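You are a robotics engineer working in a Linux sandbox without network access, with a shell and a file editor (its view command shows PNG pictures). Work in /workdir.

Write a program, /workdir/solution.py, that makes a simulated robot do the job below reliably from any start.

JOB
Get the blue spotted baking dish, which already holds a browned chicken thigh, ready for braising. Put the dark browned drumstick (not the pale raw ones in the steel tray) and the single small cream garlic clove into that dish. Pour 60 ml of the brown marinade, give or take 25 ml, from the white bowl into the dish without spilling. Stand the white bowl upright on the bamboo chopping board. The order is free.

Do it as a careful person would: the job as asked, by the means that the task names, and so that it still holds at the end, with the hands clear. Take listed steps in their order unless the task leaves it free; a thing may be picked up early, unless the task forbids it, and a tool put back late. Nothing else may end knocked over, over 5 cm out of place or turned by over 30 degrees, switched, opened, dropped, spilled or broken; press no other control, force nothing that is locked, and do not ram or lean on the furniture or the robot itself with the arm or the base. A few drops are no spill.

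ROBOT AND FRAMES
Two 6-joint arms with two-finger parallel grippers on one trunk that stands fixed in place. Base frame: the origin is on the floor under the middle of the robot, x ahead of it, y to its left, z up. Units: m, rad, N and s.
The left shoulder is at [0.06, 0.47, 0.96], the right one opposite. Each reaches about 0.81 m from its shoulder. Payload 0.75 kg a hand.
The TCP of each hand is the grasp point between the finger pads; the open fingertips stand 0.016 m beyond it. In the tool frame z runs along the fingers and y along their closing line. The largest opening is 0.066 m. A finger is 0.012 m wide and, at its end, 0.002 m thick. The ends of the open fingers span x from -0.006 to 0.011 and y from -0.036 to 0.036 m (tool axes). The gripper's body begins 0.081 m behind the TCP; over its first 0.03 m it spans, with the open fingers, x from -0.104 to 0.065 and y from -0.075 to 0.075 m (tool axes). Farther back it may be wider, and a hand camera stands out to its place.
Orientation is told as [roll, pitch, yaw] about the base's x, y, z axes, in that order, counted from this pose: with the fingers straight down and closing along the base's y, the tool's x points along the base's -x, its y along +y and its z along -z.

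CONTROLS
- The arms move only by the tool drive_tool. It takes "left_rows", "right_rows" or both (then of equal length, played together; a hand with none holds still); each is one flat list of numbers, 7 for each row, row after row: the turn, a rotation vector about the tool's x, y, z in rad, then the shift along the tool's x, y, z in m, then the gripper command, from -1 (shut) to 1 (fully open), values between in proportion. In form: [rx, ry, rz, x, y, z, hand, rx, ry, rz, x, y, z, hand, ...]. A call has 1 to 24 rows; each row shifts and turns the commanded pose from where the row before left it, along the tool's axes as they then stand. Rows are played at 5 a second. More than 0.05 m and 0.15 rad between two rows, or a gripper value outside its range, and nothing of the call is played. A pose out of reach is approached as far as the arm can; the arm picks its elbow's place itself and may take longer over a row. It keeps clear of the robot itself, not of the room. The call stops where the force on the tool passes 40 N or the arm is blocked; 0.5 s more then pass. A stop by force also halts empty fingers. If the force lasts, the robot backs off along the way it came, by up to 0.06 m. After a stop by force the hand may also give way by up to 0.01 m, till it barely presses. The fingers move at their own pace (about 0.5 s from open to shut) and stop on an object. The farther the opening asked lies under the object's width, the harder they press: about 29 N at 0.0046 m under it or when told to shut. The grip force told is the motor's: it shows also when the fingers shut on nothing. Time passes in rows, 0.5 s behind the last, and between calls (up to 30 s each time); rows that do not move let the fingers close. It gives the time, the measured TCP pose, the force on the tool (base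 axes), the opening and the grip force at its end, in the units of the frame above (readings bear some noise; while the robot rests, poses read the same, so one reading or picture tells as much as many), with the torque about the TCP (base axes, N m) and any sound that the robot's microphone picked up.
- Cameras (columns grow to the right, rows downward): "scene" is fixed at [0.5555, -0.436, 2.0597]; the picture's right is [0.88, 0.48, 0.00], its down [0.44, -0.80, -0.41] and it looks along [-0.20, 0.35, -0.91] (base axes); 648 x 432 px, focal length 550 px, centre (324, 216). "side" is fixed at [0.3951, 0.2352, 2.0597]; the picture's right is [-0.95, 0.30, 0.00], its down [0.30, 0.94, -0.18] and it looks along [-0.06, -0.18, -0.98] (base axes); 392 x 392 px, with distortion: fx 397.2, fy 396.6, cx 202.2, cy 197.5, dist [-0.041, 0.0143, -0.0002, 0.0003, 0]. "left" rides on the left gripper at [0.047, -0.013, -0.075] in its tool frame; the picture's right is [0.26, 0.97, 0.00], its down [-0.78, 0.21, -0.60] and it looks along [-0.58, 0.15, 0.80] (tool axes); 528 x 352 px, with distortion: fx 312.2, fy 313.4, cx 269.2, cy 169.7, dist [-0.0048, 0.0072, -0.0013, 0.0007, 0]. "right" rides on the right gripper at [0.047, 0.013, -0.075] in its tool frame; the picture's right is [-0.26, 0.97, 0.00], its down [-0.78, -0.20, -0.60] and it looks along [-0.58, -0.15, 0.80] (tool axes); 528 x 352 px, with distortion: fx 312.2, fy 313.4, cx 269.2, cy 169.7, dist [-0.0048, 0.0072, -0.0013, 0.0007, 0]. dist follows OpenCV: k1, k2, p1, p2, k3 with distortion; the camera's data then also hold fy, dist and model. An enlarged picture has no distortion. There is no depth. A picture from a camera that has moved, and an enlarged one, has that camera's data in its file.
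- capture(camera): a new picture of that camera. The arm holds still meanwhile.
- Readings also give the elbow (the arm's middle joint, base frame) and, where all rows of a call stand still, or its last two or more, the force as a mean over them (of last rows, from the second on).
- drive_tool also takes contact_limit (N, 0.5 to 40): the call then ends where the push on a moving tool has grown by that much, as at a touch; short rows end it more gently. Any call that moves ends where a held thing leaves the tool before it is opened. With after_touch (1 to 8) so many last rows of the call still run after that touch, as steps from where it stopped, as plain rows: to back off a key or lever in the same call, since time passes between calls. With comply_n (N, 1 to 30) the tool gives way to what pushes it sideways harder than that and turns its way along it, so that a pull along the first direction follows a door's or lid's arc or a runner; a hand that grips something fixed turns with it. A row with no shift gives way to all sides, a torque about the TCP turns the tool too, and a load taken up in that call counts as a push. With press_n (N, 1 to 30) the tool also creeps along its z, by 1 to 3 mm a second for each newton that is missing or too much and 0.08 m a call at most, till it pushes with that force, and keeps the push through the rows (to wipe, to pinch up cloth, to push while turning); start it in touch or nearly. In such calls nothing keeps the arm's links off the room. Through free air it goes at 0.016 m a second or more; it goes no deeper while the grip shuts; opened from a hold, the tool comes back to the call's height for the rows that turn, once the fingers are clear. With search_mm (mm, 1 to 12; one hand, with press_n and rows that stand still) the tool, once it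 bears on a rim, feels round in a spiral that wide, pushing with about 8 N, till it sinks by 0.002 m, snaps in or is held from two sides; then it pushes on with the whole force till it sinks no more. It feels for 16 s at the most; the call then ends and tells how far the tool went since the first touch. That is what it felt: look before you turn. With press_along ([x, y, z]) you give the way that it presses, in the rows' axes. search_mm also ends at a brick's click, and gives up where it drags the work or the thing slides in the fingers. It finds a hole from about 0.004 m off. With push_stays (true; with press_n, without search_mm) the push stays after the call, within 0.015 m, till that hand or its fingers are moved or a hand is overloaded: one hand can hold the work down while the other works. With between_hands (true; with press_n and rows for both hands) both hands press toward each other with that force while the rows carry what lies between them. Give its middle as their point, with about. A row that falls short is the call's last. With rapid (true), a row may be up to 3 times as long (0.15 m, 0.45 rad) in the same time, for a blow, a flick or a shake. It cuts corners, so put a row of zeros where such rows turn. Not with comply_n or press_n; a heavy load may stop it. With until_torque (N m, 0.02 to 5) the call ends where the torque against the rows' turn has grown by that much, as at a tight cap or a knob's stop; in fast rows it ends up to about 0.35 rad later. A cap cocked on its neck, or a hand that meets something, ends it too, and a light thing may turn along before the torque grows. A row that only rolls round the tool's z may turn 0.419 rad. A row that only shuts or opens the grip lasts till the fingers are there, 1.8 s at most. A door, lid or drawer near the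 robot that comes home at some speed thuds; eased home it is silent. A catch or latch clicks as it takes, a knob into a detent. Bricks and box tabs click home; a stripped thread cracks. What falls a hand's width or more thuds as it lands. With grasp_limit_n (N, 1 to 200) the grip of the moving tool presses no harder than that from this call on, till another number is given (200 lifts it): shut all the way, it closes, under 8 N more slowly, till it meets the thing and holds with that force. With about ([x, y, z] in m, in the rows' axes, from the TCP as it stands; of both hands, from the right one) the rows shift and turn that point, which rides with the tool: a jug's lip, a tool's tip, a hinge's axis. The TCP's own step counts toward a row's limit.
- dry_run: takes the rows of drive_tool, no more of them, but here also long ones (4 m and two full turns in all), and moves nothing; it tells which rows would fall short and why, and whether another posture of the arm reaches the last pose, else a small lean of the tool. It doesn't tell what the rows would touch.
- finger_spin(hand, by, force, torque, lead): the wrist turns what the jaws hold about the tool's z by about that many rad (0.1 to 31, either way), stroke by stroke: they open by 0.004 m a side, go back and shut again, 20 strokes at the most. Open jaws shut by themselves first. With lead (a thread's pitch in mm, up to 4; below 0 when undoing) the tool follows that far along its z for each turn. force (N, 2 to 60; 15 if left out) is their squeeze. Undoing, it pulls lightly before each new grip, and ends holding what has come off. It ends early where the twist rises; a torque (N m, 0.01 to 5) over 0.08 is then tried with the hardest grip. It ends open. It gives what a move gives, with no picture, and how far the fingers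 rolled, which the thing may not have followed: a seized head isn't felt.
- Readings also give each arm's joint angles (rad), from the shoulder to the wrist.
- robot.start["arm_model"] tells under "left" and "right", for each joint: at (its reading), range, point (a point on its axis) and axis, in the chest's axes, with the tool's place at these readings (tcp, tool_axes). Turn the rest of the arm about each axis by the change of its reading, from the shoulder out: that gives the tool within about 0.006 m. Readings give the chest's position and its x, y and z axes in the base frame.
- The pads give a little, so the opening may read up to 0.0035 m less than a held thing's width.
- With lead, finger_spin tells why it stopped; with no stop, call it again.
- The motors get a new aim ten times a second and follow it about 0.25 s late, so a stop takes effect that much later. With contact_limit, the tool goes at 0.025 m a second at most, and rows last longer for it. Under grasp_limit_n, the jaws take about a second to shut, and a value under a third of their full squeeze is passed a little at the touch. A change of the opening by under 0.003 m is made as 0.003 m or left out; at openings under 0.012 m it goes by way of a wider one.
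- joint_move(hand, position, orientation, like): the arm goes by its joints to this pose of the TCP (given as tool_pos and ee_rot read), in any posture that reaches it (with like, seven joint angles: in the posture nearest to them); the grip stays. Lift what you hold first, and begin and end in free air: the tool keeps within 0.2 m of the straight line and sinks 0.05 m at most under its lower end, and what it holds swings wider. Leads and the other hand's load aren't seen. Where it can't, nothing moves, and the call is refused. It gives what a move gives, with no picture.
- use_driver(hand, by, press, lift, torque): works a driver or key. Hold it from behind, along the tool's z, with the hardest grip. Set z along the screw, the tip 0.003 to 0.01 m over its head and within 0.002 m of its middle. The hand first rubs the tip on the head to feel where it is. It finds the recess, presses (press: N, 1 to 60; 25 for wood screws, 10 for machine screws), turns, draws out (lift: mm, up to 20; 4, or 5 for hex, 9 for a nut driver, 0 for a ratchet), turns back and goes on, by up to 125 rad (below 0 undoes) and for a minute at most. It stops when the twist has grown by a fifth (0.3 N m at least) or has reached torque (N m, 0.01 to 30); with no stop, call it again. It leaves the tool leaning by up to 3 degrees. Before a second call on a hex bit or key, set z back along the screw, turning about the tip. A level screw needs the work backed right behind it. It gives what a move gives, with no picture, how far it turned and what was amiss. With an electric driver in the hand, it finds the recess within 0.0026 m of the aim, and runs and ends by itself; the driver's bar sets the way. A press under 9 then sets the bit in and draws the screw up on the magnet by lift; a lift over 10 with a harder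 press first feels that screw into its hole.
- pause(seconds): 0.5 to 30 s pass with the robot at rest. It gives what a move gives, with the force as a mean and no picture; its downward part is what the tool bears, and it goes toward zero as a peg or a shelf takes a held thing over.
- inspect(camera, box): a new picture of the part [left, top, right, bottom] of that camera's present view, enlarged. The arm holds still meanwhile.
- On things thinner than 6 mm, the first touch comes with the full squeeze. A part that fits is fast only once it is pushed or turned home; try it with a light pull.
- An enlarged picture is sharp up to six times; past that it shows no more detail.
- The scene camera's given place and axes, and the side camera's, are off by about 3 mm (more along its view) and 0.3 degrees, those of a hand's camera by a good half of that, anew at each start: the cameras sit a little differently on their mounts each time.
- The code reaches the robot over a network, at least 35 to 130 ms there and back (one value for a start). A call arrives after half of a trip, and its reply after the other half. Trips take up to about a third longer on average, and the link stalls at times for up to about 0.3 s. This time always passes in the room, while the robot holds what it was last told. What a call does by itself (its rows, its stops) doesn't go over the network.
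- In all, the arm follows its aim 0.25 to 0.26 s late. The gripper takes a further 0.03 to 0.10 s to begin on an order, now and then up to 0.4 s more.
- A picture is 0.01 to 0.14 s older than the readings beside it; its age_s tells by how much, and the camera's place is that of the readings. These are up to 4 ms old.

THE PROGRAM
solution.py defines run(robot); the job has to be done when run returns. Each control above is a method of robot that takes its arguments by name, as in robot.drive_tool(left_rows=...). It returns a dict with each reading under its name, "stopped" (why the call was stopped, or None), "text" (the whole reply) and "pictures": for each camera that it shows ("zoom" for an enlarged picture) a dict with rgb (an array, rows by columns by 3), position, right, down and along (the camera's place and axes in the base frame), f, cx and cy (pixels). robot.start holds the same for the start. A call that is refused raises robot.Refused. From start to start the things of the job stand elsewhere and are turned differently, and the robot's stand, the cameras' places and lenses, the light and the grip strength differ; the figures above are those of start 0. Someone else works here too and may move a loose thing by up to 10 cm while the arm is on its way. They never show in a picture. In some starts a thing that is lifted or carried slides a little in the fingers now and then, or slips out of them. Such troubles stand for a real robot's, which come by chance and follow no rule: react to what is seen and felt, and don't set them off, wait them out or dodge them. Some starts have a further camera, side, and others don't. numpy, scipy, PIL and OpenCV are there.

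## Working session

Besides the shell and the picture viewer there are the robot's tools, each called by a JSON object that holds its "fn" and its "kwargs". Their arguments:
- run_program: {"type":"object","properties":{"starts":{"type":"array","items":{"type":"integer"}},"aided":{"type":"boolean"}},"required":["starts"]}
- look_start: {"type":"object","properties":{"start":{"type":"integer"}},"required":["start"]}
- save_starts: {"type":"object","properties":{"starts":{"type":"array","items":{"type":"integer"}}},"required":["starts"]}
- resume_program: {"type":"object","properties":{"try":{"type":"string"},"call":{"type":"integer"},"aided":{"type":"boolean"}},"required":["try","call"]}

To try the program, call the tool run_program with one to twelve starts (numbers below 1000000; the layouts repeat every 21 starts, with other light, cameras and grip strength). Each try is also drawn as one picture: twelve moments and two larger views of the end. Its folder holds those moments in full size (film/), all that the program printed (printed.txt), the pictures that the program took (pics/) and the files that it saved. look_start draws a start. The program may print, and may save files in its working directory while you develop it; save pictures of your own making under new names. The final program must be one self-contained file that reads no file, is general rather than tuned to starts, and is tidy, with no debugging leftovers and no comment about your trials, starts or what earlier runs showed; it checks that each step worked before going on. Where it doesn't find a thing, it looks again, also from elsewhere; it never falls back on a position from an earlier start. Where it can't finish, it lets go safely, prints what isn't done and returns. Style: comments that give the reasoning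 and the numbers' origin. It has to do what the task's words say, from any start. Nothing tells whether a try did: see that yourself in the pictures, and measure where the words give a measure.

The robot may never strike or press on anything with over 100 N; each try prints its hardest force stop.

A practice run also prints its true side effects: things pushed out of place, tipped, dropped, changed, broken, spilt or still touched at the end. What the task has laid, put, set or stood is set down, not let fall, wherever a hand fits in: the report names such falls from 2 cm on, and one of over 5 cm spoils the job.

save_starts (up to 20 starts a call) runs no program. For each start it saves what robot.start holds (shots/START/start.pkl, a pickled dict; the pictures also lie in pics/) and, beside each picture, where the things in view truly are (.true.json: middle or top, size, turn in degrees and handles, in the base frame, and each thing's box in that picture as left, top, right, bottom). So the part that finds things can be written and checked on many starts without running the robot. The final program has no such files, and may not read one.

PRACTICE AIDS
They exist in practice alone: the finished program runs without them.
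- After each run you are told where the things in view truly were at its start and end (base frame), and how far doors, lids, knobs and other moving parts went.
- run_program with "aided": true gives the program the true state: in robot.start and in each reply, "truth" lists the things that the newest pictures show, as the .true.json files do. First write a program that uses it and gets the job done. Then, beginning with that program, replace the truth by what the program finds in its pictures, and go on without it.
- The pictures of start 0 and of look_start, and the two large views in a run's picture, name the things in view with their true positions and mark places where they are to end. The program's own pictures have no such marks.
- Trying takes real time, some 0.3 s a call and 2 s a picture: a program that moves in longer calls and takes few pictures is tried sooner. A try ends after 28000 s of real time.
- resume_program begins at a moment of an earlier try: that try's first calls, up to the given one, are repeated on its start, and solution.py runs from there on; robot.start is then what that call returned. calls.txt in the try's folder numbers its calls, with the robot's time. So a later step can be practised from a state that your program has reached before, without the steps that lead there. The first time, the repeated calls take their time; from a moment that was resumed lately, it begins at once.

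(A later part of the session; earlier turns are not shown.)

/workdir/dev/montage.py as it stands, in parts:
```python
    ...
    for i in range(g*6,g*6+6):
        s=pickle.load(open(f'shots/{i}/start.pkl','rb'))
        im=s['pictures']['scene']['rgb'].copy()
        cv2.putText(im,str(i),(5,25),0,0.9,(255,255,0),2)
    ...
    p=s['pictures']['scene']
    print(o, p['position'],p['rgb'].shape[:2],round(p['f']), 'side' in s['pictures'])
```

View /workdir/dev/m0.png

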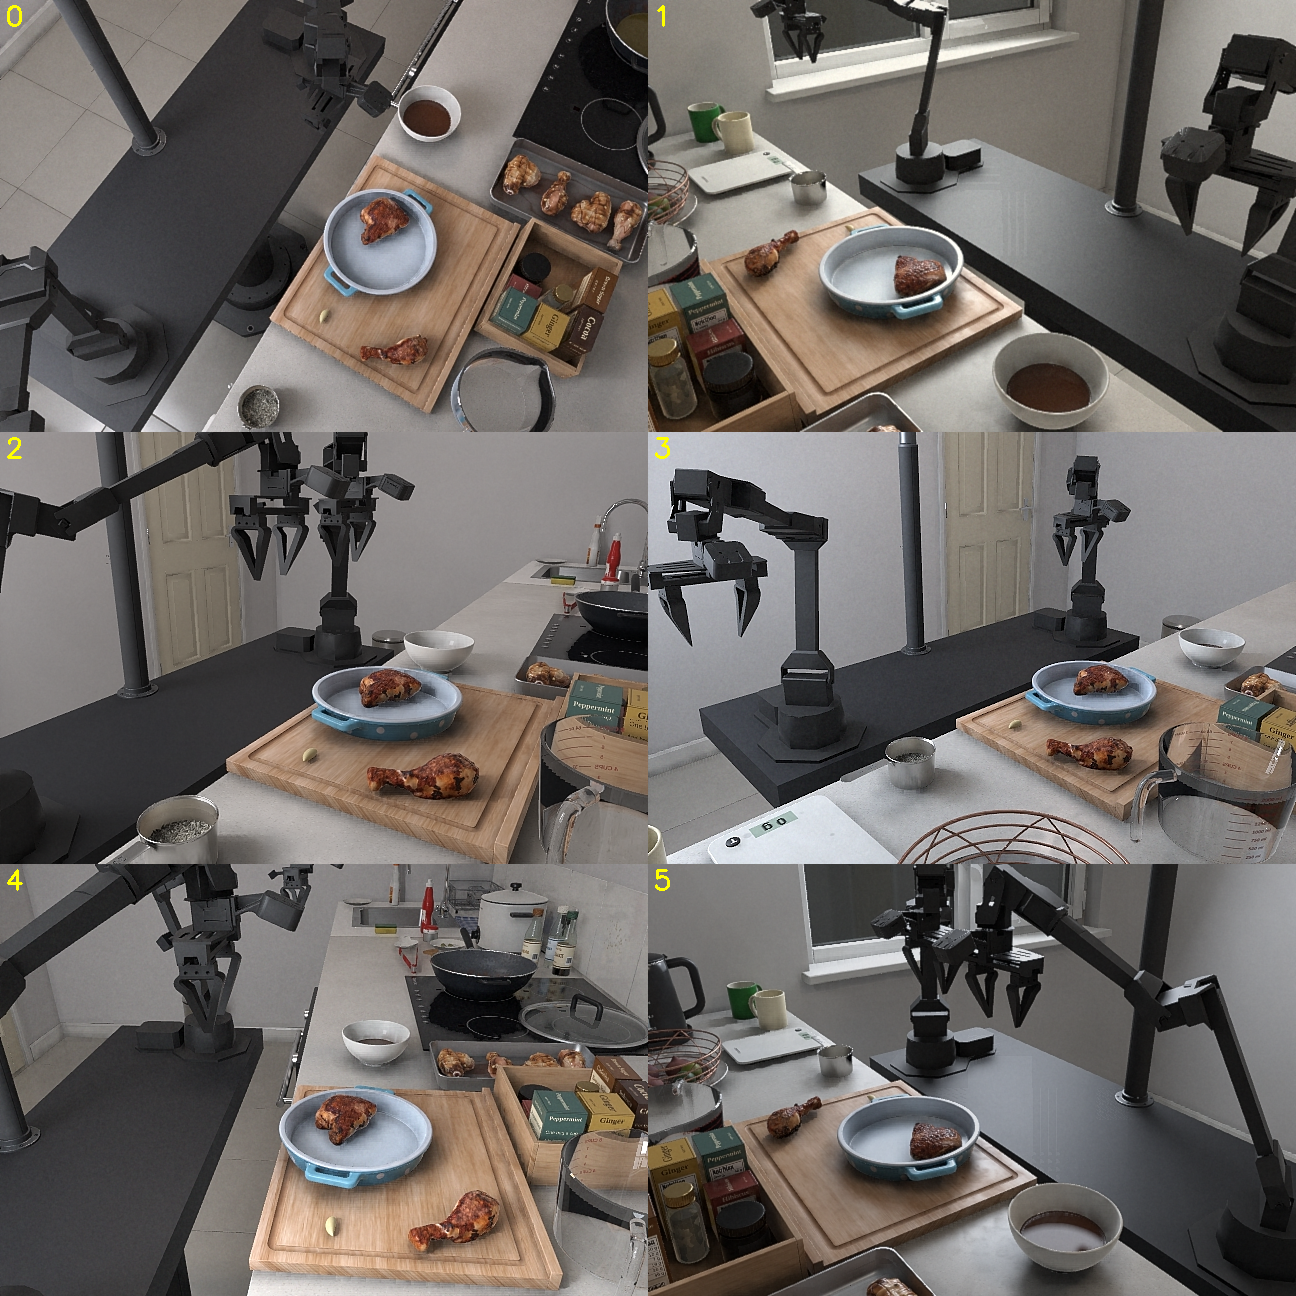

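View /workdir/dev/m1.png

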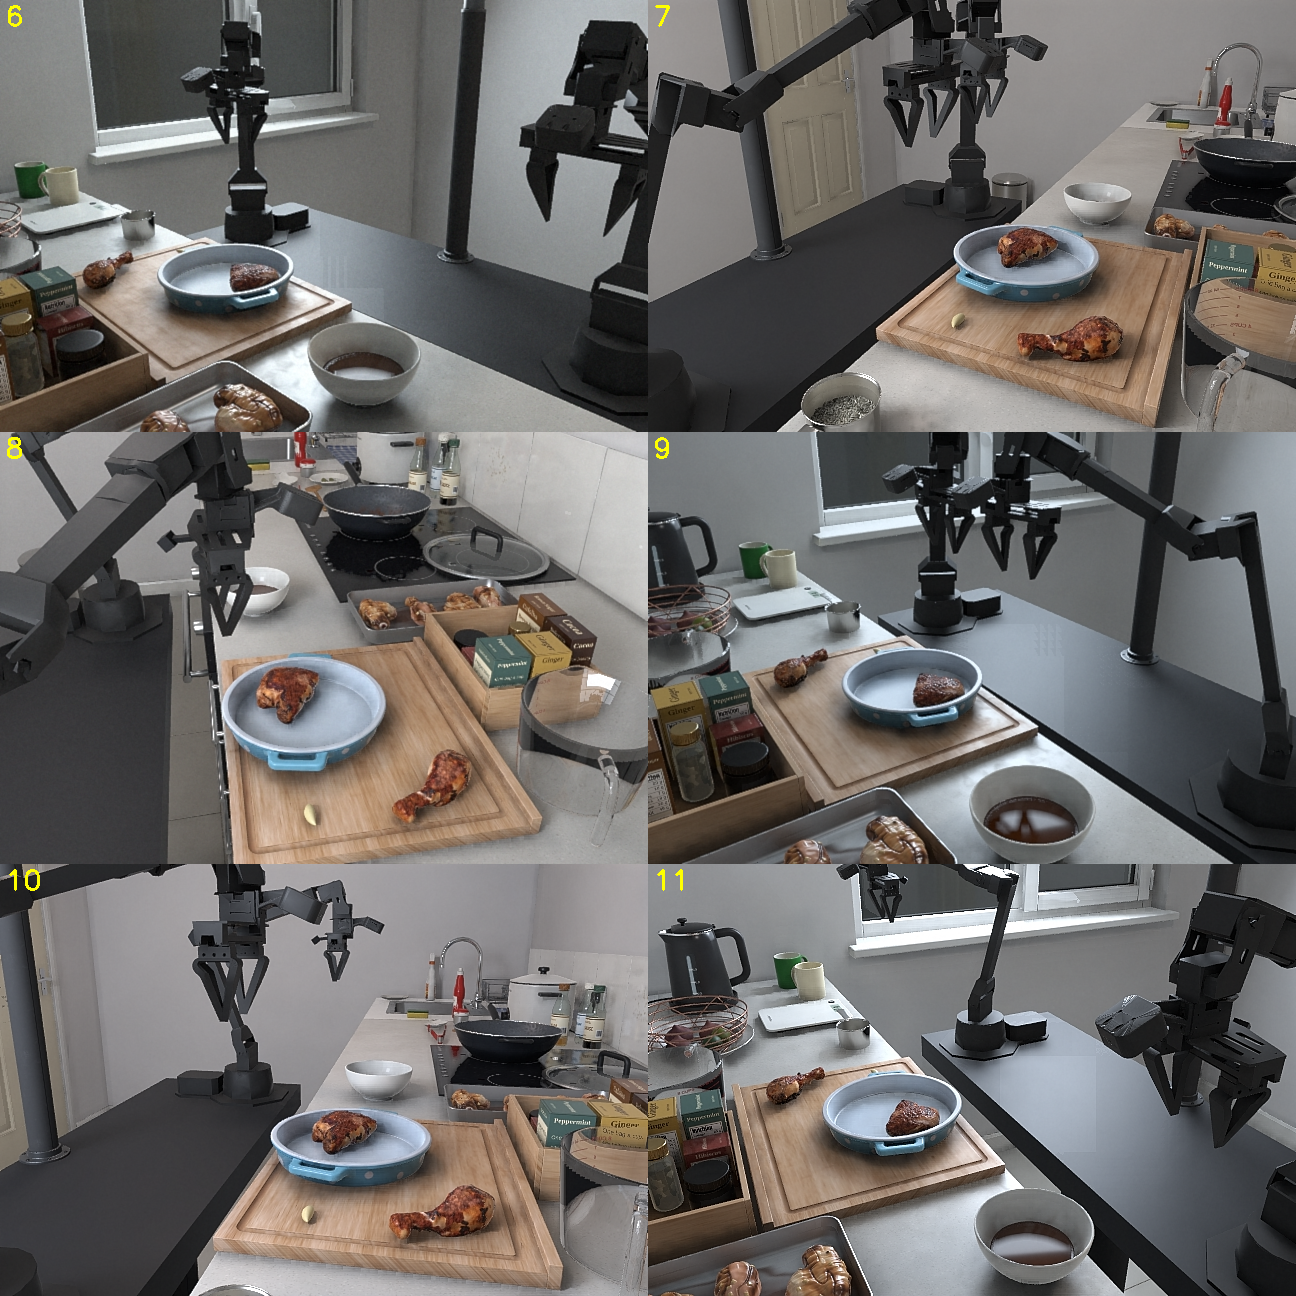

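View /workdir/dev/m2.png

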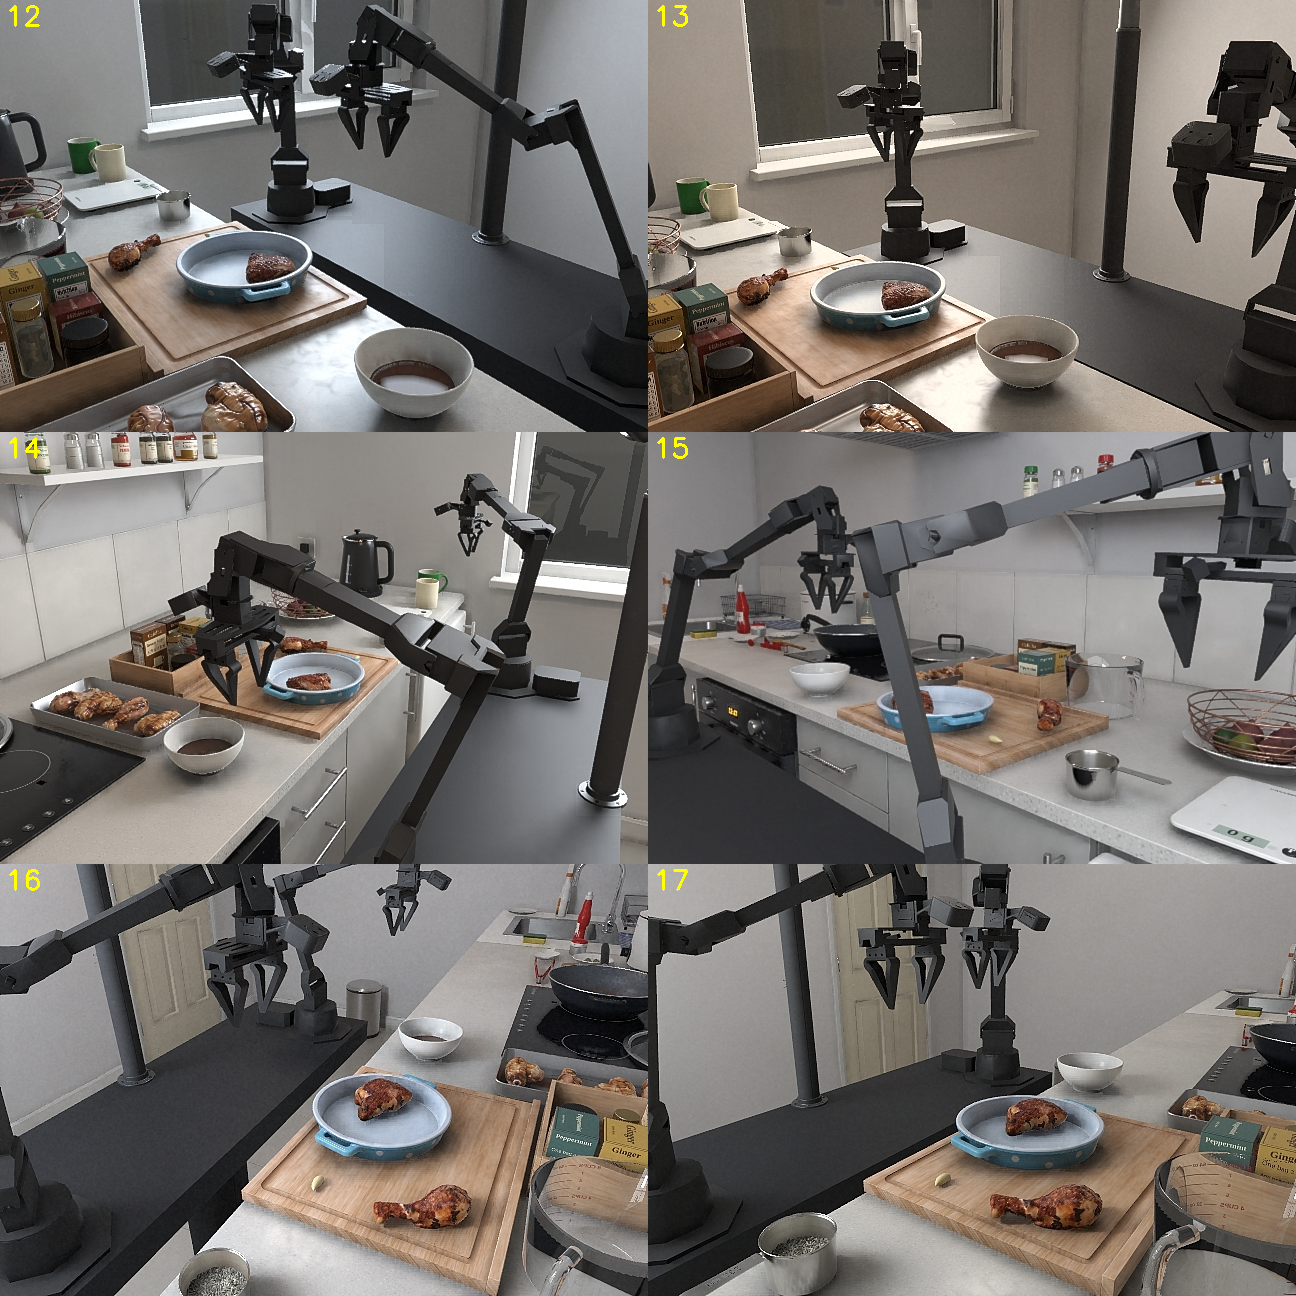

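```bash
cd /workdir; cat > dev/montage2.py <<'E'
import pickle, numpy as np, json, cv2
from PIL import Image
ims=[]
for i in range(40):
    s=pickle.load(open(f'shots/{i}/start.pkl','rb'))
    p=s['pictures']['side']
    print(i,p['position'],p['along'],p['rgb'].shape,p['f'],p.get('dist'), s['left_tool_pos'], s['right_tool_pos'], s['chest position'], s['pictures']['left']['f'], s['pictures']['left']['rgb'].shape)
    im=p['rgb'].copy()
    cv2.putText(im,str(i),(5,25),0,0.9,(255,255,0),2)
    ims.append(im)
ims=ims[:12]
H=max(i.shape[0] for i in ims);W=max(i.shape[1] for i in ims)
out=np.zeros((H*3,W*4,3),np.uint8)
for k,im in enumerate(ims):
    out[(k//4)*H:(k//4)*H+im.shape[0],(k%4)*W:(k%4)*W+im.shape[1]]=im
Image.fromarray(out).save(f'dev/m0.png')
E
python3 dev/montage2.py
```

```text
0 [0.3951 0.2352 2.0597] [-0.0561 -0.1762 -0.9828] (392, 392, 3) 397.2 [-0.041   0.0143 -0.0002  0.0003  0.    ] [0.2712, 0.1028, 1.1638] [0.2527, -0.6585, 1.1588] [0.0, 0.0, 0.9601] 312.2 (352, 528, 3)
1 [0.1721 0.1692 2.0776] [ 0.2158 -0.1215 -0.9689] (392, 392, 3) 427.7 [-0.041   0.0143 -0.0002  0.0003  0.    ] [0.3006, 0.4699, 1.1626] [0.2541, -0.6564, 1.1594] [-0.0001, 0.0002, 0.9602] 312.2 (352, 528, 3)
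2 [ 0.4439 -0.0043  1.9798] [-0.1324  0.0573 -0.9895] (392, 392, 3) 383.1 [-0.041   0.0143 -0.0002  0.0003  0.    ] [0.2786, 0.0826, 1.1629] [0.2634, -0.1214, 1.1639] [-0.0001, -0.0, 0.9601] 312.2 (352, 528, 3)
3 [ 0.4959 -0.2488  2.1381] [-0.1166  0.2223 -0.968 ] (392, 392, 3) 410.3 [-0.041   0.0143 -0.0002  0.0003  0.    ] [0.2709, 0.1044, 1.1637] [0.2377, -0.6726, 1.1565] [-0.0001, 0.0, 0.9602] 312.2 (352, 528, 3)
4 [0.1791 0.1187 2.0183] [ 0.2403 -0.1573 -0.9579] (392, 392, 3) 405.4 [-0.041   0.0143 -0.0002  0.0003  0.    ] [0.3008, 0.4701, 1.1861] [0.2742, -0.2238, 1.1908] [-0.0003, -0.0, 0.9601] 312.2 (352, 528, 3)
5 [0.4541 0.0069 1.9986] [-0.0803  0.0643 -0.9947] (392, 392, 3) 345.7 [-0.041   0.0143 -0.0002  0.0003  0.    ] [0.2757, 0.0913, 1.1641] [0.2611, -0.1254, 1.1639] [0.0001, -0.0001, 0.9599] 312.2 (352, 528, 3)
6 [0.4929 0.3538 1.9967] [-0.1269 -0.3352 -0.9336] (392, 392, 3) 425.2 [-0.041   0.0143 -0.0002  0.0003  0.    ] [0.3003, 0.47, 1.1596] [0.2858, -0.2095, 1.1643] [-0.0, 0.0001, 0.9599] 312.2 (352, 528, 3)
7 [0.4604 0.1254 2.0012] [-0.1472 -0.1058 -0.9834] (392, 392, 3) 369.3 [-0.041   0.0143 -0.0002  0.0003  0.    ] [0.263, 0.1238, 1.1637] [0.2725, -0.1002, 1.1636] [0.0002, 0.0, 0.9601] 312.2 (352, 528, 3)
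8 [ 0.6595 -0.3095  2.3127] [-0.2452  0.2101 -0.9464] (392, 392, 3) 461.9 [-0.041   0.0143 -0.0002  0.0003  0.    ] [0.3007, 0.4698, 1.1611] [0.2944, -0.1974, 1.1642] [0.0001, 0.0, 0.9601] 312.2 (352, 528, 3)
9 [0.6136 0.1907 1.9758] [-0.2725 -0.1318 -0.9531] (392, 392, 3) 361.2 [-0.041   0.0143 -0.0002  0.0003  0.    ] [0.2658, 0.1175, 1.1641] [0.2751, -0.0928, 1.1628] [0.0002, 0.0002, 0.9598] 312.2 (352, 528, 3)
10 [0.6823 0.0837 1.9976] [-0.3529 -0.0375 -0.9349] (392, 392, 3) 320.3 [-0.041   0.0143 -0.0002  0.0003  0.    ] [0.3, 0.47, 1.1603] [0.2687, -0.231, 1.1647] [-0.0002, -0.0, 0.9601] 312.2 (352, 528, 3)
11 [ 0.4957 -0.2376  2.1448] [-0.1447  0.2019 -0.9687] (392, 392, 3) 395.8 [-0.041   0.0143 -0.0002  0.0003  0.    ] [0.3007, 0.4703, 1.1613] [0.236, -0.6739, 1.1571] [0.0, -0.0001, 0.96] 312.2 (352, 528, 3)
12 [0.6207 0.1869 2.0094] [-0.2653 -0.1596 -0.9509] (392, 392, 3) 338.9 [-0.041   0.0143 -0.0002  0.0003  0.    ] [0.2759, 0.0908, 1.1627] [0.3054, -0.1804, 1.1645] [0.0001, 0.0001, 0.9599] 312.2 (352, 528, 3)
13 [0.7218 0.059  1.9831] [-0.3716 -0.0091 -0.9284] (392, 392, 3) 326.7 [-0.041   0.0143 -0.0002  0.0003  0.    ] [0.3006, 0.4701, 1.1611] [0.2805, -0.2172, 1.1645] [-0.0, 0.0, 0.9599] 312.2 (352, 528, 3)
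14 [0.5082 0.1507 2.1214] [-0.1149 -0.1304 -0.9848] (392, 392, 3) 412.3 [-0.041   0.0143 -0.0002  0.0003  0.    ] [0.3004, 0.4703, 1.1612] [0.2356, -0.674, 1.1574] [0.0, -0.0002, 0.96] 312.2 (352, 528, 3)
15 [0.6834 0.1671 2.0884] [-0.3249 -0.0957 -0.9409] (392, 392, 3) 399.5 [-0.041   0.0143 -0.0002  0.0003  0.    ] [0.2681, 0.1109, 1.1643] [0.2573, -0.6534, 1.1557] [-0.0, 0.0001, 0.96] 312.2 (352, 528, 3)
16 [0.3953 0.4558 1.9571] [-0.0147 -0.4073 -0.9132] (392, 392, 3) 401.5 [-0.041   0.0143 -0.0002  0.0003  0.    ] [0.3001, 0.47, 1.1601] [0.2931, -0.1989, 1.1643] [-0.0001, -0.0001, 0.96] 312.2 (352, 528, 3)
17 [ 0.6845 -0.0219  1.9682] [-0.2658  0.0467 -0.9629] (392, 392, 3) 422.0 [-0.041   0.0143 -0.0002  0.0003  0.    ] [0.2742, 0.0951, 1.1632] [0.3051, -0.1805, 1.1638] [0.0001, -0.0, 0.96] 312.2 (352, 528, 3)
18 [0.7916 0.2597 2.2984] [-0.3698 -0.1551 -0.9161] (392, 392, 3) 460.5 [-0.041   0.0143 -0.0002  0.0003  0.    ] [0.3004, 0.4703, 1.1641] [0.2547, -0.1397, 1.1643] [0.0001, -0.0001, 0.9599] 312.2 (352, 528, 3)
19 [ 7.2490e-01 -6.0000e-04  1.9257e+00] [-0.383   0.0251 -0.9234] (392, 392, 3) 409.5 [-0.041   0.0143 -0.0002  0.0003  0.    ] [0.2768, 0.089, 1.163] [0.3061, -0.1787, 1.1646] [-0.0001, -0.0, 0.9601] 312.2 (352, 528, 3)
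20 [0.518  0.1142 1.9773] [-0.2439 -0.1368 -0.9601] (392, 392, 3) 391.5 [-0.041   0.0143 -0.0002  0.0003  0.    ] [0.262, 0.1256, 1.1637] [0.2669, -0.1144, 1.1635] [-0.0001, -0.0, 0.96] 312.2 (352, 528, 3)
21 [0.8002 0.0154 2.0345] [-0.4046 -0.1021 -0.9088] (392, 392, 3) 313.2 [-0.041   0.0143 -0.0002  0.0003  0.    ] [0.2637, 0.1199, 1.1638] [0.2529, -0.6583, 1.158] [0.0001, 0.0001, 0.9601] 312.2 (352, 528, 3)
22 [0.7299 0.1741 2.0443] [-0.3719 -0.193  -0.908 ] (392, 392, 3) 329.0 [-0.041   0.0143 -0.0002  0.0003  0.    ] [0.2651, 0.1181, 1.1632] [0.2542, -0.6565, 1.1591] [-0.0001, 0.0, 0.9599] 312.2 (352, 528, 3)
23 [0.5287 0.2005 1.9627] [-0.1698 -0.2366 -0.9566] (392, 392, 3) 442.7 [-0.041   0.0143 -0.0002  0.0003  0.    ] [0.2679, 0.1127, 1.1638] [0.3064, -0.179, 1.1639] [0.0001, -0.0, 0.9599] 312.2 (352, 528, 3)
24 [0.4838 0.1198 2.0237] [-0.0929 -0.1012 -0.9905] (392, 392, 3) 361.2 [-0.041   0.0143 -0.0002  0.0003  0.    ] [0.2782, 0.0849, 1.1633] [0.2982, -0.1914, 1.1644] [-0.0001, -0.0001, 0.96] 312.2 (352, 528, 3)
25 [0.6348 0.1382 2.1204] [-0.2624 -0.0993 -0.9598] (392, 392, 3) 345.2 [-0.041   0.0143 -0.0002  0.0003  0.    ] [0.3006, 0.47, 1.1597] [0.2124, -0.6916, 1.1559] [0.0, -0.0, 0.9601] 312.2 (352, 528, 3)
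26 [ 0.5081 -0.3388  2.0937] [-0.1794  0.2689 -0.9463] (392, 392, 3) 480.0 [-0.041   0.0143 -0.0002  0.0003  0.    ] [0.2751, 0.0931, 1.1636] [0.2523, -0.6591, 1.1564] [0.0001, -0.0, 0.9601] 312.2 (352, 528, 3)
27 [0.5641 0.2038 2.0199] [-0.2263 -0.2307 -0.9463] (392, 392, 3) 377.3 [-0.041   0.0143 -0.0002  0.0003  0.    ] [0.3004, 0.4701, 1.1594] [0.2967, -0.1937, 1.1642] [0.0, 0.0001, 0.9601] 312.2 (352, 528, 3)
28 [ 0.5008 -0.0517  1.9828] [-0.178   0.0709 -0.9815] (392, 392, 3) 344.5 [-0.041   0.0143 -0.0002  0.0003  0.    ] [0.2631, 0.1231, 1.164] [0.2606, -0.1282, 1.1639] [-0.0001, 0.0002, 0.9601] 312.2 (352, 528, 3)
29 [0.6788 0.1217 1.9985] [-0.3791 -0.0858 -0.9214] (392, 392, 3) 313.2 [-0.041   0.0143 -0.0002  0.0003  0.    ] [0.3001, 0.4699, 1.1604] [0.3041, -0.1829, 1.1641] [-0.0001, 0.0, 0.96] 312.2 (352, 528, 3)
30 [0.5292 0.0161 2.1124] [-0.1465  0.034  -0.9886] (392, 392, 3) 395.2 [-0.041   0.0143 -0.0002  0.0003  0.    ] [0.2746, 0.0938, 1.1638] [0.2556, -0.6552, 1.1563] [0.0, 0.0, 0.9601] 312.2 (352, 528, 3)
31 [ 0.2266 -0.1718  2.0104] [ 0.1404  0.1509 -0.9785] (392, 392, 3) 349.4 [-0.041   0.0143 -0.0002  0.0003  0.    ] [0.3004, 0.4702, 1.1597] [0.3036, -0.183, 1.1642] [0.0001, -0.0001, 0.96] 312.2 (352, 528, 3)
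32 [ 0.5522 -0.3532  2.1027] [-0.1736  0.2606 -0.9497] (392, 392, 3) 452.4 [-0.041   0.0143 -0.0002  0.0003  0.    ] [0.2745, 0.0937, 1.1636] [0.2358, -0.6744, 1.1573] [-0.0, -0.0001, 0.96] 312.2 (352, 528, 3)
33 [ 0.6752 -0.047   1.9891] [-0.2537  0.1009 -0.962 ] (392, 392, 3) 410.0 [-0.041   0.0143 -0.0002  0.0003  0.    ] [0.2706, 0.1059, 1.1626] [0.3079, -0.176, 1.1638] [-0.0001, 0.0001, 0.9601] 312.2 (352, 528, 3)
34 [ 0.5865 -0.0782  2.0148] [-0.2142  0.0781 -0.9737] (392, 392, 3) 336.9 [-0.041   0.0143 -0.0002  0.0003  0.    ] [0.3006, 0.47, 1.1611] [0.2771, -0.2209, 1.1646] [-0.0, 0.0, 0.96] 312.2 (352, 528, 3)
35 [0.2757 0.4361 1.9547] [ 0.0862 -0.4038 -0.9108] (392, 392, 3) 370.8 [-0.041   0.0143 -0.0002  0.0003  0.    ] [0.3004, 0.4706, 1.1612] [0.3014, -0.1864, 1.1641] [-0.0, 0.0, 0.96] 312.2 (352, 528, 3)
36 [ 0.3455 -0.3709  2.1089] [ 0.0627  0.4084 -0.9107] (392, 392, 3) 505.2 [-0.041   0.0143 -0.0002  0.0003  0.    ] [0.2591, 0.1297, 1.1644] [0.2573, -0.6537, 1.155] [0.0001, 0.0003, 0.9601] 312.2 (352, 528, 3)
37 [0.4293 0.129  2.0823] [-0.0323 -0.1019 -0.9943] (392, 392, 3) 457.9 [-0.041   0.0143 -0.0002  0.0003  0.    ] [0.272, 0.1006, 1.1638] [0.2325, -0.6769, 1.1568] [-0.0, -0.0001, 0.9599] 312.2 (352, 528, 3)
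38 [0.6895 0.1207 2.055 ] [-0.3352 -0.1295 -0.9332] (392, 392, 3) 406.8 [-0.041   0.0143 -0.0002  0.0003  0.    ] [0.2708, 0.104, 1.1631] [0.2342, -0.6755, 1.1585] [-0.0, 0.0, 0.9598] 312.2 (352, 528, 3)
39 [0.8721 0.0282 2.2738] [-0.379   0.0267 -0.925 ] (392, 392, 3) 510.6 [-0.041   0.0143 -0.0002  0.0003  0.    ] [0.2749, 0.093, 1.164] [0.3022, -0.1853, 1.1638] [0.0001, 0.0, 0.9602] 312.2 (352, 528, 3)
```

View /workdir/dev/m0.png

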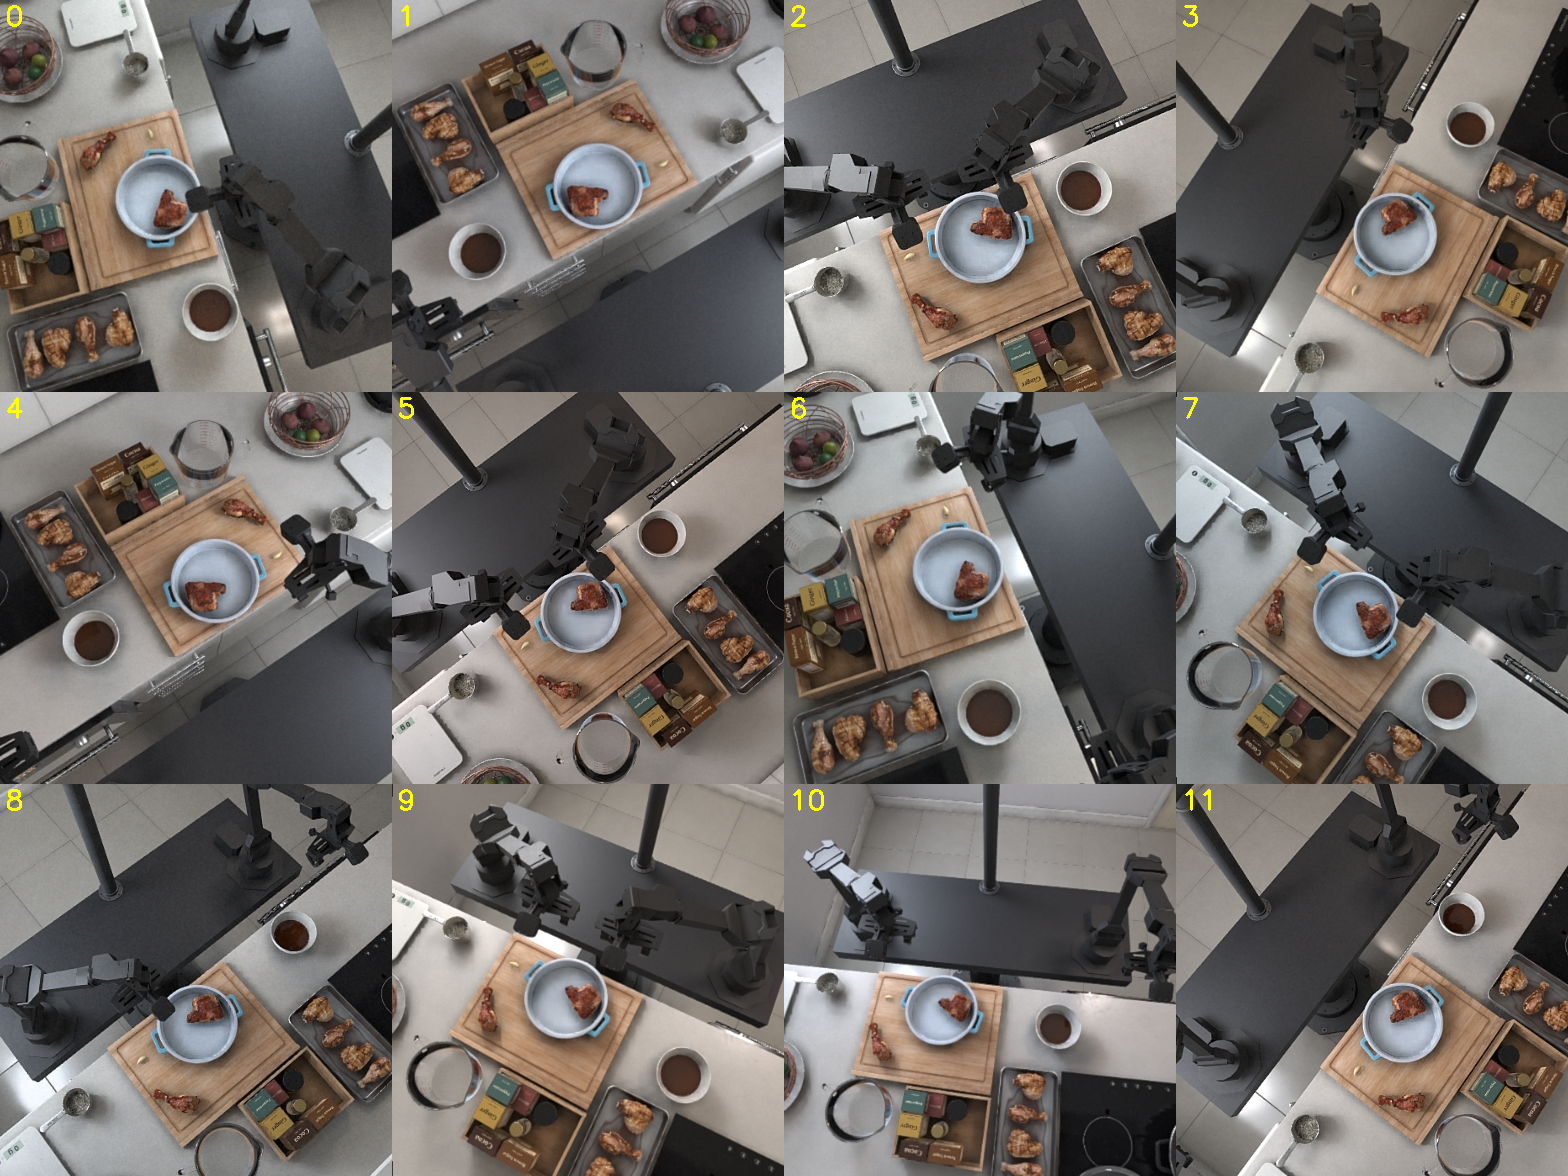

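```bash
cd /workdir; cat > solution.py <<'E'
import numpy as np, json, pickle, os
from PIL import Image
def proj(p,X):
    d=np.array(X)-p['position']
    return p['cx']+p['f']*(d@p['right'])/(d@p['along']), p['cy']+p['f']*(d@p['down'])/(d@p['along'])
def run(robot):
    s=robot.start
    print(os.getcwd(), [k for k in s], [k for k in dir(robot) if not k.startswith('_')])
    print(s.get('truth'))
    T={t['name']:t for t in s['truth']} if isinstance(s['truth'],list) else None
    for n,h in (('marinade bowl',0.1),('garlic clove',0.06),('browned chicken drumstick',0.1),('spotted baking dish',0.17)):
        for c in ('scene','side'):
            p=s['pictures'][c]
            u,v=proj(p,T[n]['centre']); r=h*p['f']/np.linalg.norm(np.array(T[n]['centre'])-p['position'])
            try:
                z=robot.inspect(camera=c,box=[int(u-r),int(v-r),int(u+r),int(v+r)])
            except robot.Refused as e:
                print('refused',e); continue
            print(n,c,[int(u-r),int(v-r),int(u+r),int(v+r)],z['time'],{k:{a:(b.shape if a=='rgb' else b) for a,b in q.items()} for k,q in z['pictures'].items()})
    print(z['text'])
    for i in range(3):
        r=robot.drive_tool(left_rows=[0,0,0,0,0,0,1])
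        print(r['time'],r['left_tool_pos'],r['left_ee_rot'],list(r['pictures']))
    print(r['text'])
    for i in range(3):
        r=robot.drive_tool(left_rows=[0,0,0,0,0.02,0,1]*3)
        print(r['time'],r['left_tool_pos'],r['left_ee_rot'],r['left_contact_force'])
    for i in range(3):
        r=robot.drive_tool(left_rows=[0,0,0,0,0.002,0,1])
        print(r['time'],r['left_tool_pos'],r['left_ee_rot'],r['left_contact_force'])
    for i in range(6):
        r=robot.drive_tool(left_rows=[0,0,0,0,-0.002,0,1])
        print(r['time'],r['left_tool_pos'],r['left_ee_rot'],r['left_contact_force'])
    r=robot.dry_run(left_rows=[0,0,0,-0.5,0,0,1]); print(r)
    r=robot.joint_move(hand='left',position=[0.35,0.35,1.12],orientation=[0,0,0]); print(r['text'])
    r=robot.capture(camera='left'); print(r['text'], r.get('truth'))
E
```

```text
(no output)
```

{"fn": "run_program", "kwargs": {"starts": [5], "aided": true}}

```text
start 5: the program crashed; ended at 0 s after 2 calls; force stops 0; side effects: none; picture: runs/003_start5/film.png
truly, at the start (base frame, m): browned chicken drumstick middle [0.53, -0.191, 0.94], turned -90.0 degrees; spotted baking dish middle [0.4, 0.0, 0.939], turned -105.0 degrees; garlic clove middle [0.37, -0.2, 0.924], turned -90.0 degrees; marinade bowl middle [0.366, 0.344, 0.934], turned -134.0 degrees; chopping board top [0.46, -0.03, 0.918], turned -90.0 degrees; browned chicken thigh middle [0.384, 0.039, 0.946], turned -90.0 degrees; bamboo chopping board middle [0.465, -0.032, 0.914], turned -92.0 degrees; rice cup middle [0.35, -0.46, 0.926], turned -90.0 degrees
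truly, at the end (base frame, m): browned chicken drumstick middle [0.53, -0.191, 0.94], turned -90.0 degrees; spotted baking dish middle [0.4, 0.0, 0.939], turned -105.0 degrees; garlic clove middle [0.37, -0.2, 0.924], turned -90.0 degrees; marinade bowl middle [0.366, 0.344, 0.934], turned -134.0 degrees; chopping board top [0.46, -0.03, 0.918], turned -90.0 degrees; browned chicken thigh middle [0.384, 0.039, 0.946], turned -90.0 degrees; bamboo chopping board middle [0.465, -0.032, 0.914], turned -92.0 degrees; rice cup middle [0.35, -0.46, 0.926], turned -90.0 degrees
/workdir/runs/003_start5 ['stopped', 'text', 'time', 'left_tool_pos', 'left_ee_rot', 'left_contact_force', 'left_torque', 'left_width', 'left_finger_force', 'left_joint angles', 'left_elbow', 'right_tool_pos', 'right_ee_rot', 'right_contact_force', 'right_torque', 'right_width', 'right_finger_force', 'right_joint angles', 'right_elbow', 'chest position', 'chest axes', 'truth', 'pictures', 'arm_model'] ['Refused', 'start']
[{'name': 'browned chicken drumstick', 'centre': [0.53, -0.191, 0.94], 'size': [0.101, 0.123, 0.044], 'yaw': -90.0, 'tilt': 0, 'foot_top_z': [0.918, 0.962]}, {'name': 'spotted baking dish', 'centre': [0.4, 0.0, 0.939], 'size': [0.284, 0.244, 0.041], 'yaw': -105.0, 'tilt': 0, 'foot_top_z': [0.918, 0.959], 'handles': [[0.366, -0.132, 0.946], [0.434, 0.132, 0.946]]}, {'name': 'garlic clove', 'centre': [0.37, -0.2, 0.924], 'size': [0.033, 0.014, 0.013], 'yaw': -90.0, 'tilt': 2, 'foot_top_z': [0.918, 0.931]}, {'name': 'marinade bowl', 'centre': [0.366, 0.344, 0.934], 'size': [0.15, 0.148, 0.068], 'yaw': -134.0, 'tilt': 0, 'foot_top_z': [0.9, 0.968]}, {'name': 'chopping board', 'top': [0.46, -0.03, 0.918], 'size': [0.4, 0.3], 'yaw': -90.0}, {'name': 'browned chicken thigh', 'centre': [0.384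, 0.039, 0.946], 'size': [0.117, 0.105, 0.043], 'yaw': -90.0, 'tilt': 0, 'foot_top_z': [0.925, 0.967]}, {'name': 'bamboo chopping board', 'centre': [0.465, -0.032, 0.914], 'size': [0.46, 0.372, 0.029], 'yaw': -92.0, 'tilt': 0, 'foot_top_z': [0.9, 0.928]}, {'name': 'rice cup', 'centre': [0.35, -0.46, 0.926], 'size': [0.165, 0.078, 0.052], 'yaw': -90.0, 'tilt': 0, 'foot_top_z': [0.9, 0.952], 'handles': [[0.35, -0.509, 0.95]]}]
refused 444 is not a number from 0 to 432
Traceback (most recent call last):
  File "solution.py", line 19, in run
    print(n,c,[int(u-r),int(v-r),int(u+r),int(v+r)],z['time'],{k:{a:(b.shape if a=='rgb' else b) for a,b in q.items()} for k,q in z['pictures'].items()})
                                                    ~^^^^^^^^
KeyError: 'time'
```

```bash
cd /workdir; python3 - <<'E'
s=open('solution.py').read()
s=s.replace("z['time'],","list(z),").replace("box=[int(u-r),int(v-r),int(u+r),int(v+r)])","box=[max(0,int(u-r)),max(0,int(v-r)),min(p['rgb'].shape[1],int(u+r)),min(p['rgb'].shape[0],int(v+r))])").replace("    print(s.get('truth'))\n","").replace(", r.get('truth'))",",list(r))")
s=s.replace("print(os.getcwd(), [k for k in s], [k for k in dir(robot) if not k.startswith('_')])","pass")
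open('solution.py','w').write(s)
E
```

```text
(no output)
```

{"fn": "run_program", "kwargs": {"starts": [5], "aided": true}}

```text
start 5: the program ran to its end; ended at 15 s after 26 calls; force stops 0; side effects: none; picture: runs/004_start5/film.png
truly, at the start (base frame, m): browned chicken drumstick middle [0.53, -0.191, 0.94], turned -90.0 degrees; spotted baking dish middle [0.4, 0.0, 0.939], turned -105.0 degrees; garlic clove middle [0.37, -0.2, 0.924], turned -90.0 degrees; marinade bowl middle [0.366, 0.344, 0.934], turned -134.0 degrees; chopping board top [0.46, -0.03, 0.918], turned -90.0 degrees; browned chicken thigh middle [0.384, 0.039, 0.946], turned -90.0 degrees; bamboo chopping board middle [0.465, -0.032, 0.914], turned -92.0 degrees; rice cup middle [0.35, -0.46, 0.926], turned -90.0 degrees
truly, at the end (base frame, m): browned chicken drumstick middle [0.53, -0.191, 0.94], turned -90.0 degrees; spotted baking dish middle [0.4, 0.0, 0.939], turned -105.0 degrees; garlic clove middle [0.37, -0.2, 0.924], turned -90.0 degrees; marinade bowl middle [0.366, 0.344, 0.934], turned -134.0 degrees; chopping board top [0.46, -0.03, 0.918], turned -90.0 degrees; browned chicken thigh middle [0.384, 0.039, 0.946], turned -90.0 degrees; marinated chicken thigh middle [0.609, 0.319, 0.919]; bamboo chopping board middle [0.465, -0.032, 0.914], turned -92.0 degrees; oven temperature dial middle [0.243, 0.552, 0.806], turned to 0.0 degrees (shut 0.0, open 260.0); top drawer middle [0.505, 0.227, 0.78], slid to 0.0 (shut 0.0, open 0.475); hob four zone key middle [0.579, 0.59, 0.906], slid to -0.0 (shut 0.0, open 0.002); rice cup middle [0.35, -0.46, 0.926], turned -90.0 degrees; marinated chicken drumstick middle [0.701, 0.306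, 0.92]; hob three zone key middle [0.579, 0.63, 0.906], slid to -0.0 (shut 0.0, open 0.002); steel tray middle [0.735, 0.312, 0.917], turned -90.0 degrees; hob two zone key middle [0.579, 0.67, 0.906], slid to -0.0 (shut 0.0, open 0.002)
truly, parts that move: top drawer slides from 0 (shut) to 475 (open) mm: 0 at the start, 0 to 0 on the way, 0 at the end; oven temperature dial turns from 0 (shut) to 260 (open) degrees: 0 at the start, 0 to 0 on the way, 0 at the end; hob four zone key slides from 0 (shut) to 2 (open) mm: -0 at the start, -0 to -0 on the way, -0 at the end; hob three zone key slides from 0 (shut) to 2 (open) mm: -0 at the start, -0 to -0 on the way, -0 at the end; hob two zone key slides from 0 (shut) to 2 (open) mm: -0 at the start, -0 to -0 on the way, -0 at the end
 1: joint 5 at its end (1 is at the shoulder); short by 0.32 m and 0.0 rad; no clear posture reaches the last pose from here)', 'left hand would fall short': 'row 1 (row 1: joint 5 at its end (1 is at the shoulder); short by 0.32 m and 0.0 rad; no clear posture reaches the last pose from here)', 'truth': [{'name': 'browned chicken drumstick', 'centre': [0.53, -0.191, 0.94], 'size': [0.101, 0.123, 0.044], 'yaw': -90.0, 'tilt': 0, 'foot_top_z': [0.918, 0.962]}, {'name': 'spotted baking dish', 'centre': [0.4, 0.0, 0.939], 'size': [0.284, 0.244, 0.041], 'yaw': -105.0, 'tilt': 0, 'foot_top_z': [0.918, 0.959], 'handles': [[0.366, -0.132, 0.946], [0.434, 0.132, 0.946]]}, {'name': 'garlic clove', 'centre': [0.37, -0.2, 0.924], 'size': [0.033, 0.014, 0.013], 'yaw': -90.0, 'tilt': 2, 'foot_top_z': [0.918, 0.931]}, {'name': 'marinade bowl', 'centre': [0.366, 0.344, 0.934], 'size': [0.15, 0.148, 0.068], 'yaw': -134.0, 'tilt': 0, 'foot_top_z': [0.9, 0.968]}, {'name': 'chopping board', 'top': [0.46, -0.03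, 0.918], 'size': [0.4, 0.3], 'yaw': -90.0}, {'name': 'browned chicken thigh', 'centre': [0.384, 0.039, 0.946], 'size': [0.117, 0.105, 0.043], 'yaw': -90.0, 'tilt': 0, 'foot_top_z': [0.925, 0.967]}, {'name': 'bamboo chopping board', 'centre': [0.465, -0.032, 0.914], 'size': [0.46, 0.372, 0.029], 'yaw': -92.0, 'tilt': 0, 'foot_top_z': [0.9, 0.928]}, {'name': 'rice cup', 'centre': [0.35, -0.46, 0.926], 'size': [0.165, 0.078, 0.052], 'yaw': -90.0, 'tilt': 0, 'foot_top_z': [0.9, 0.952], 'handles': [[0.35, -0.509, 0.95]]}, {'name': 'marinated chicken thigh', 'centre': [0.609, 0.319, 0.919], 'corners': [[0.652, 0.346, 0.913], [0.589, 0.365, 0.921], [0.585, 0.276, 0.921], [0.61, 0.261, 0.92]], 'top_z': 0.939}], 'pictures': {}}
time: 14.7
left_tool_pos: [0.3489, 0.3488, 1.1209]
left_ee_rot: [-0.002, 0.006, -0.002]
left_contact_force: [0.3, -1.3, 7.0]
left_torque: [0.04, 0.35, 0.01]
left_width: 0.0659
left_finger_force: 0.1
left_joint angles: [0.394, -0.133, 0.0, 1.517, 0.003, 1.763, 0.394]
left_elbow: [0.0781, 0.4618, 1.265]
right_tool_pos: [0.2609, -0.1252, 1.1644]
right_ee_rot: [-0.01, 0.005, 0.002]
right_contact_force: [-1.6, -2.6, -3.0]
right_torque: [0.13, -0.01, 0.02]
right_width: 0.0659
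right_finger_force: 0.1
right_joint angles: [1.044, 0.241, 0.0, 0.892, 0.0, 2.019, 1.04]
right_elbow: [0.1249, -0.358, 1.2368]
chest position: [0.0001, -0.0001, 0.9599]
chest axes: [[1.0, 0.0, 0.0], [0.0, 1.0, 0.0], [0.0, 0.0, 1.0]]
taken ['stopped', 'text', 'taken', 'truth', 'pictures']
```

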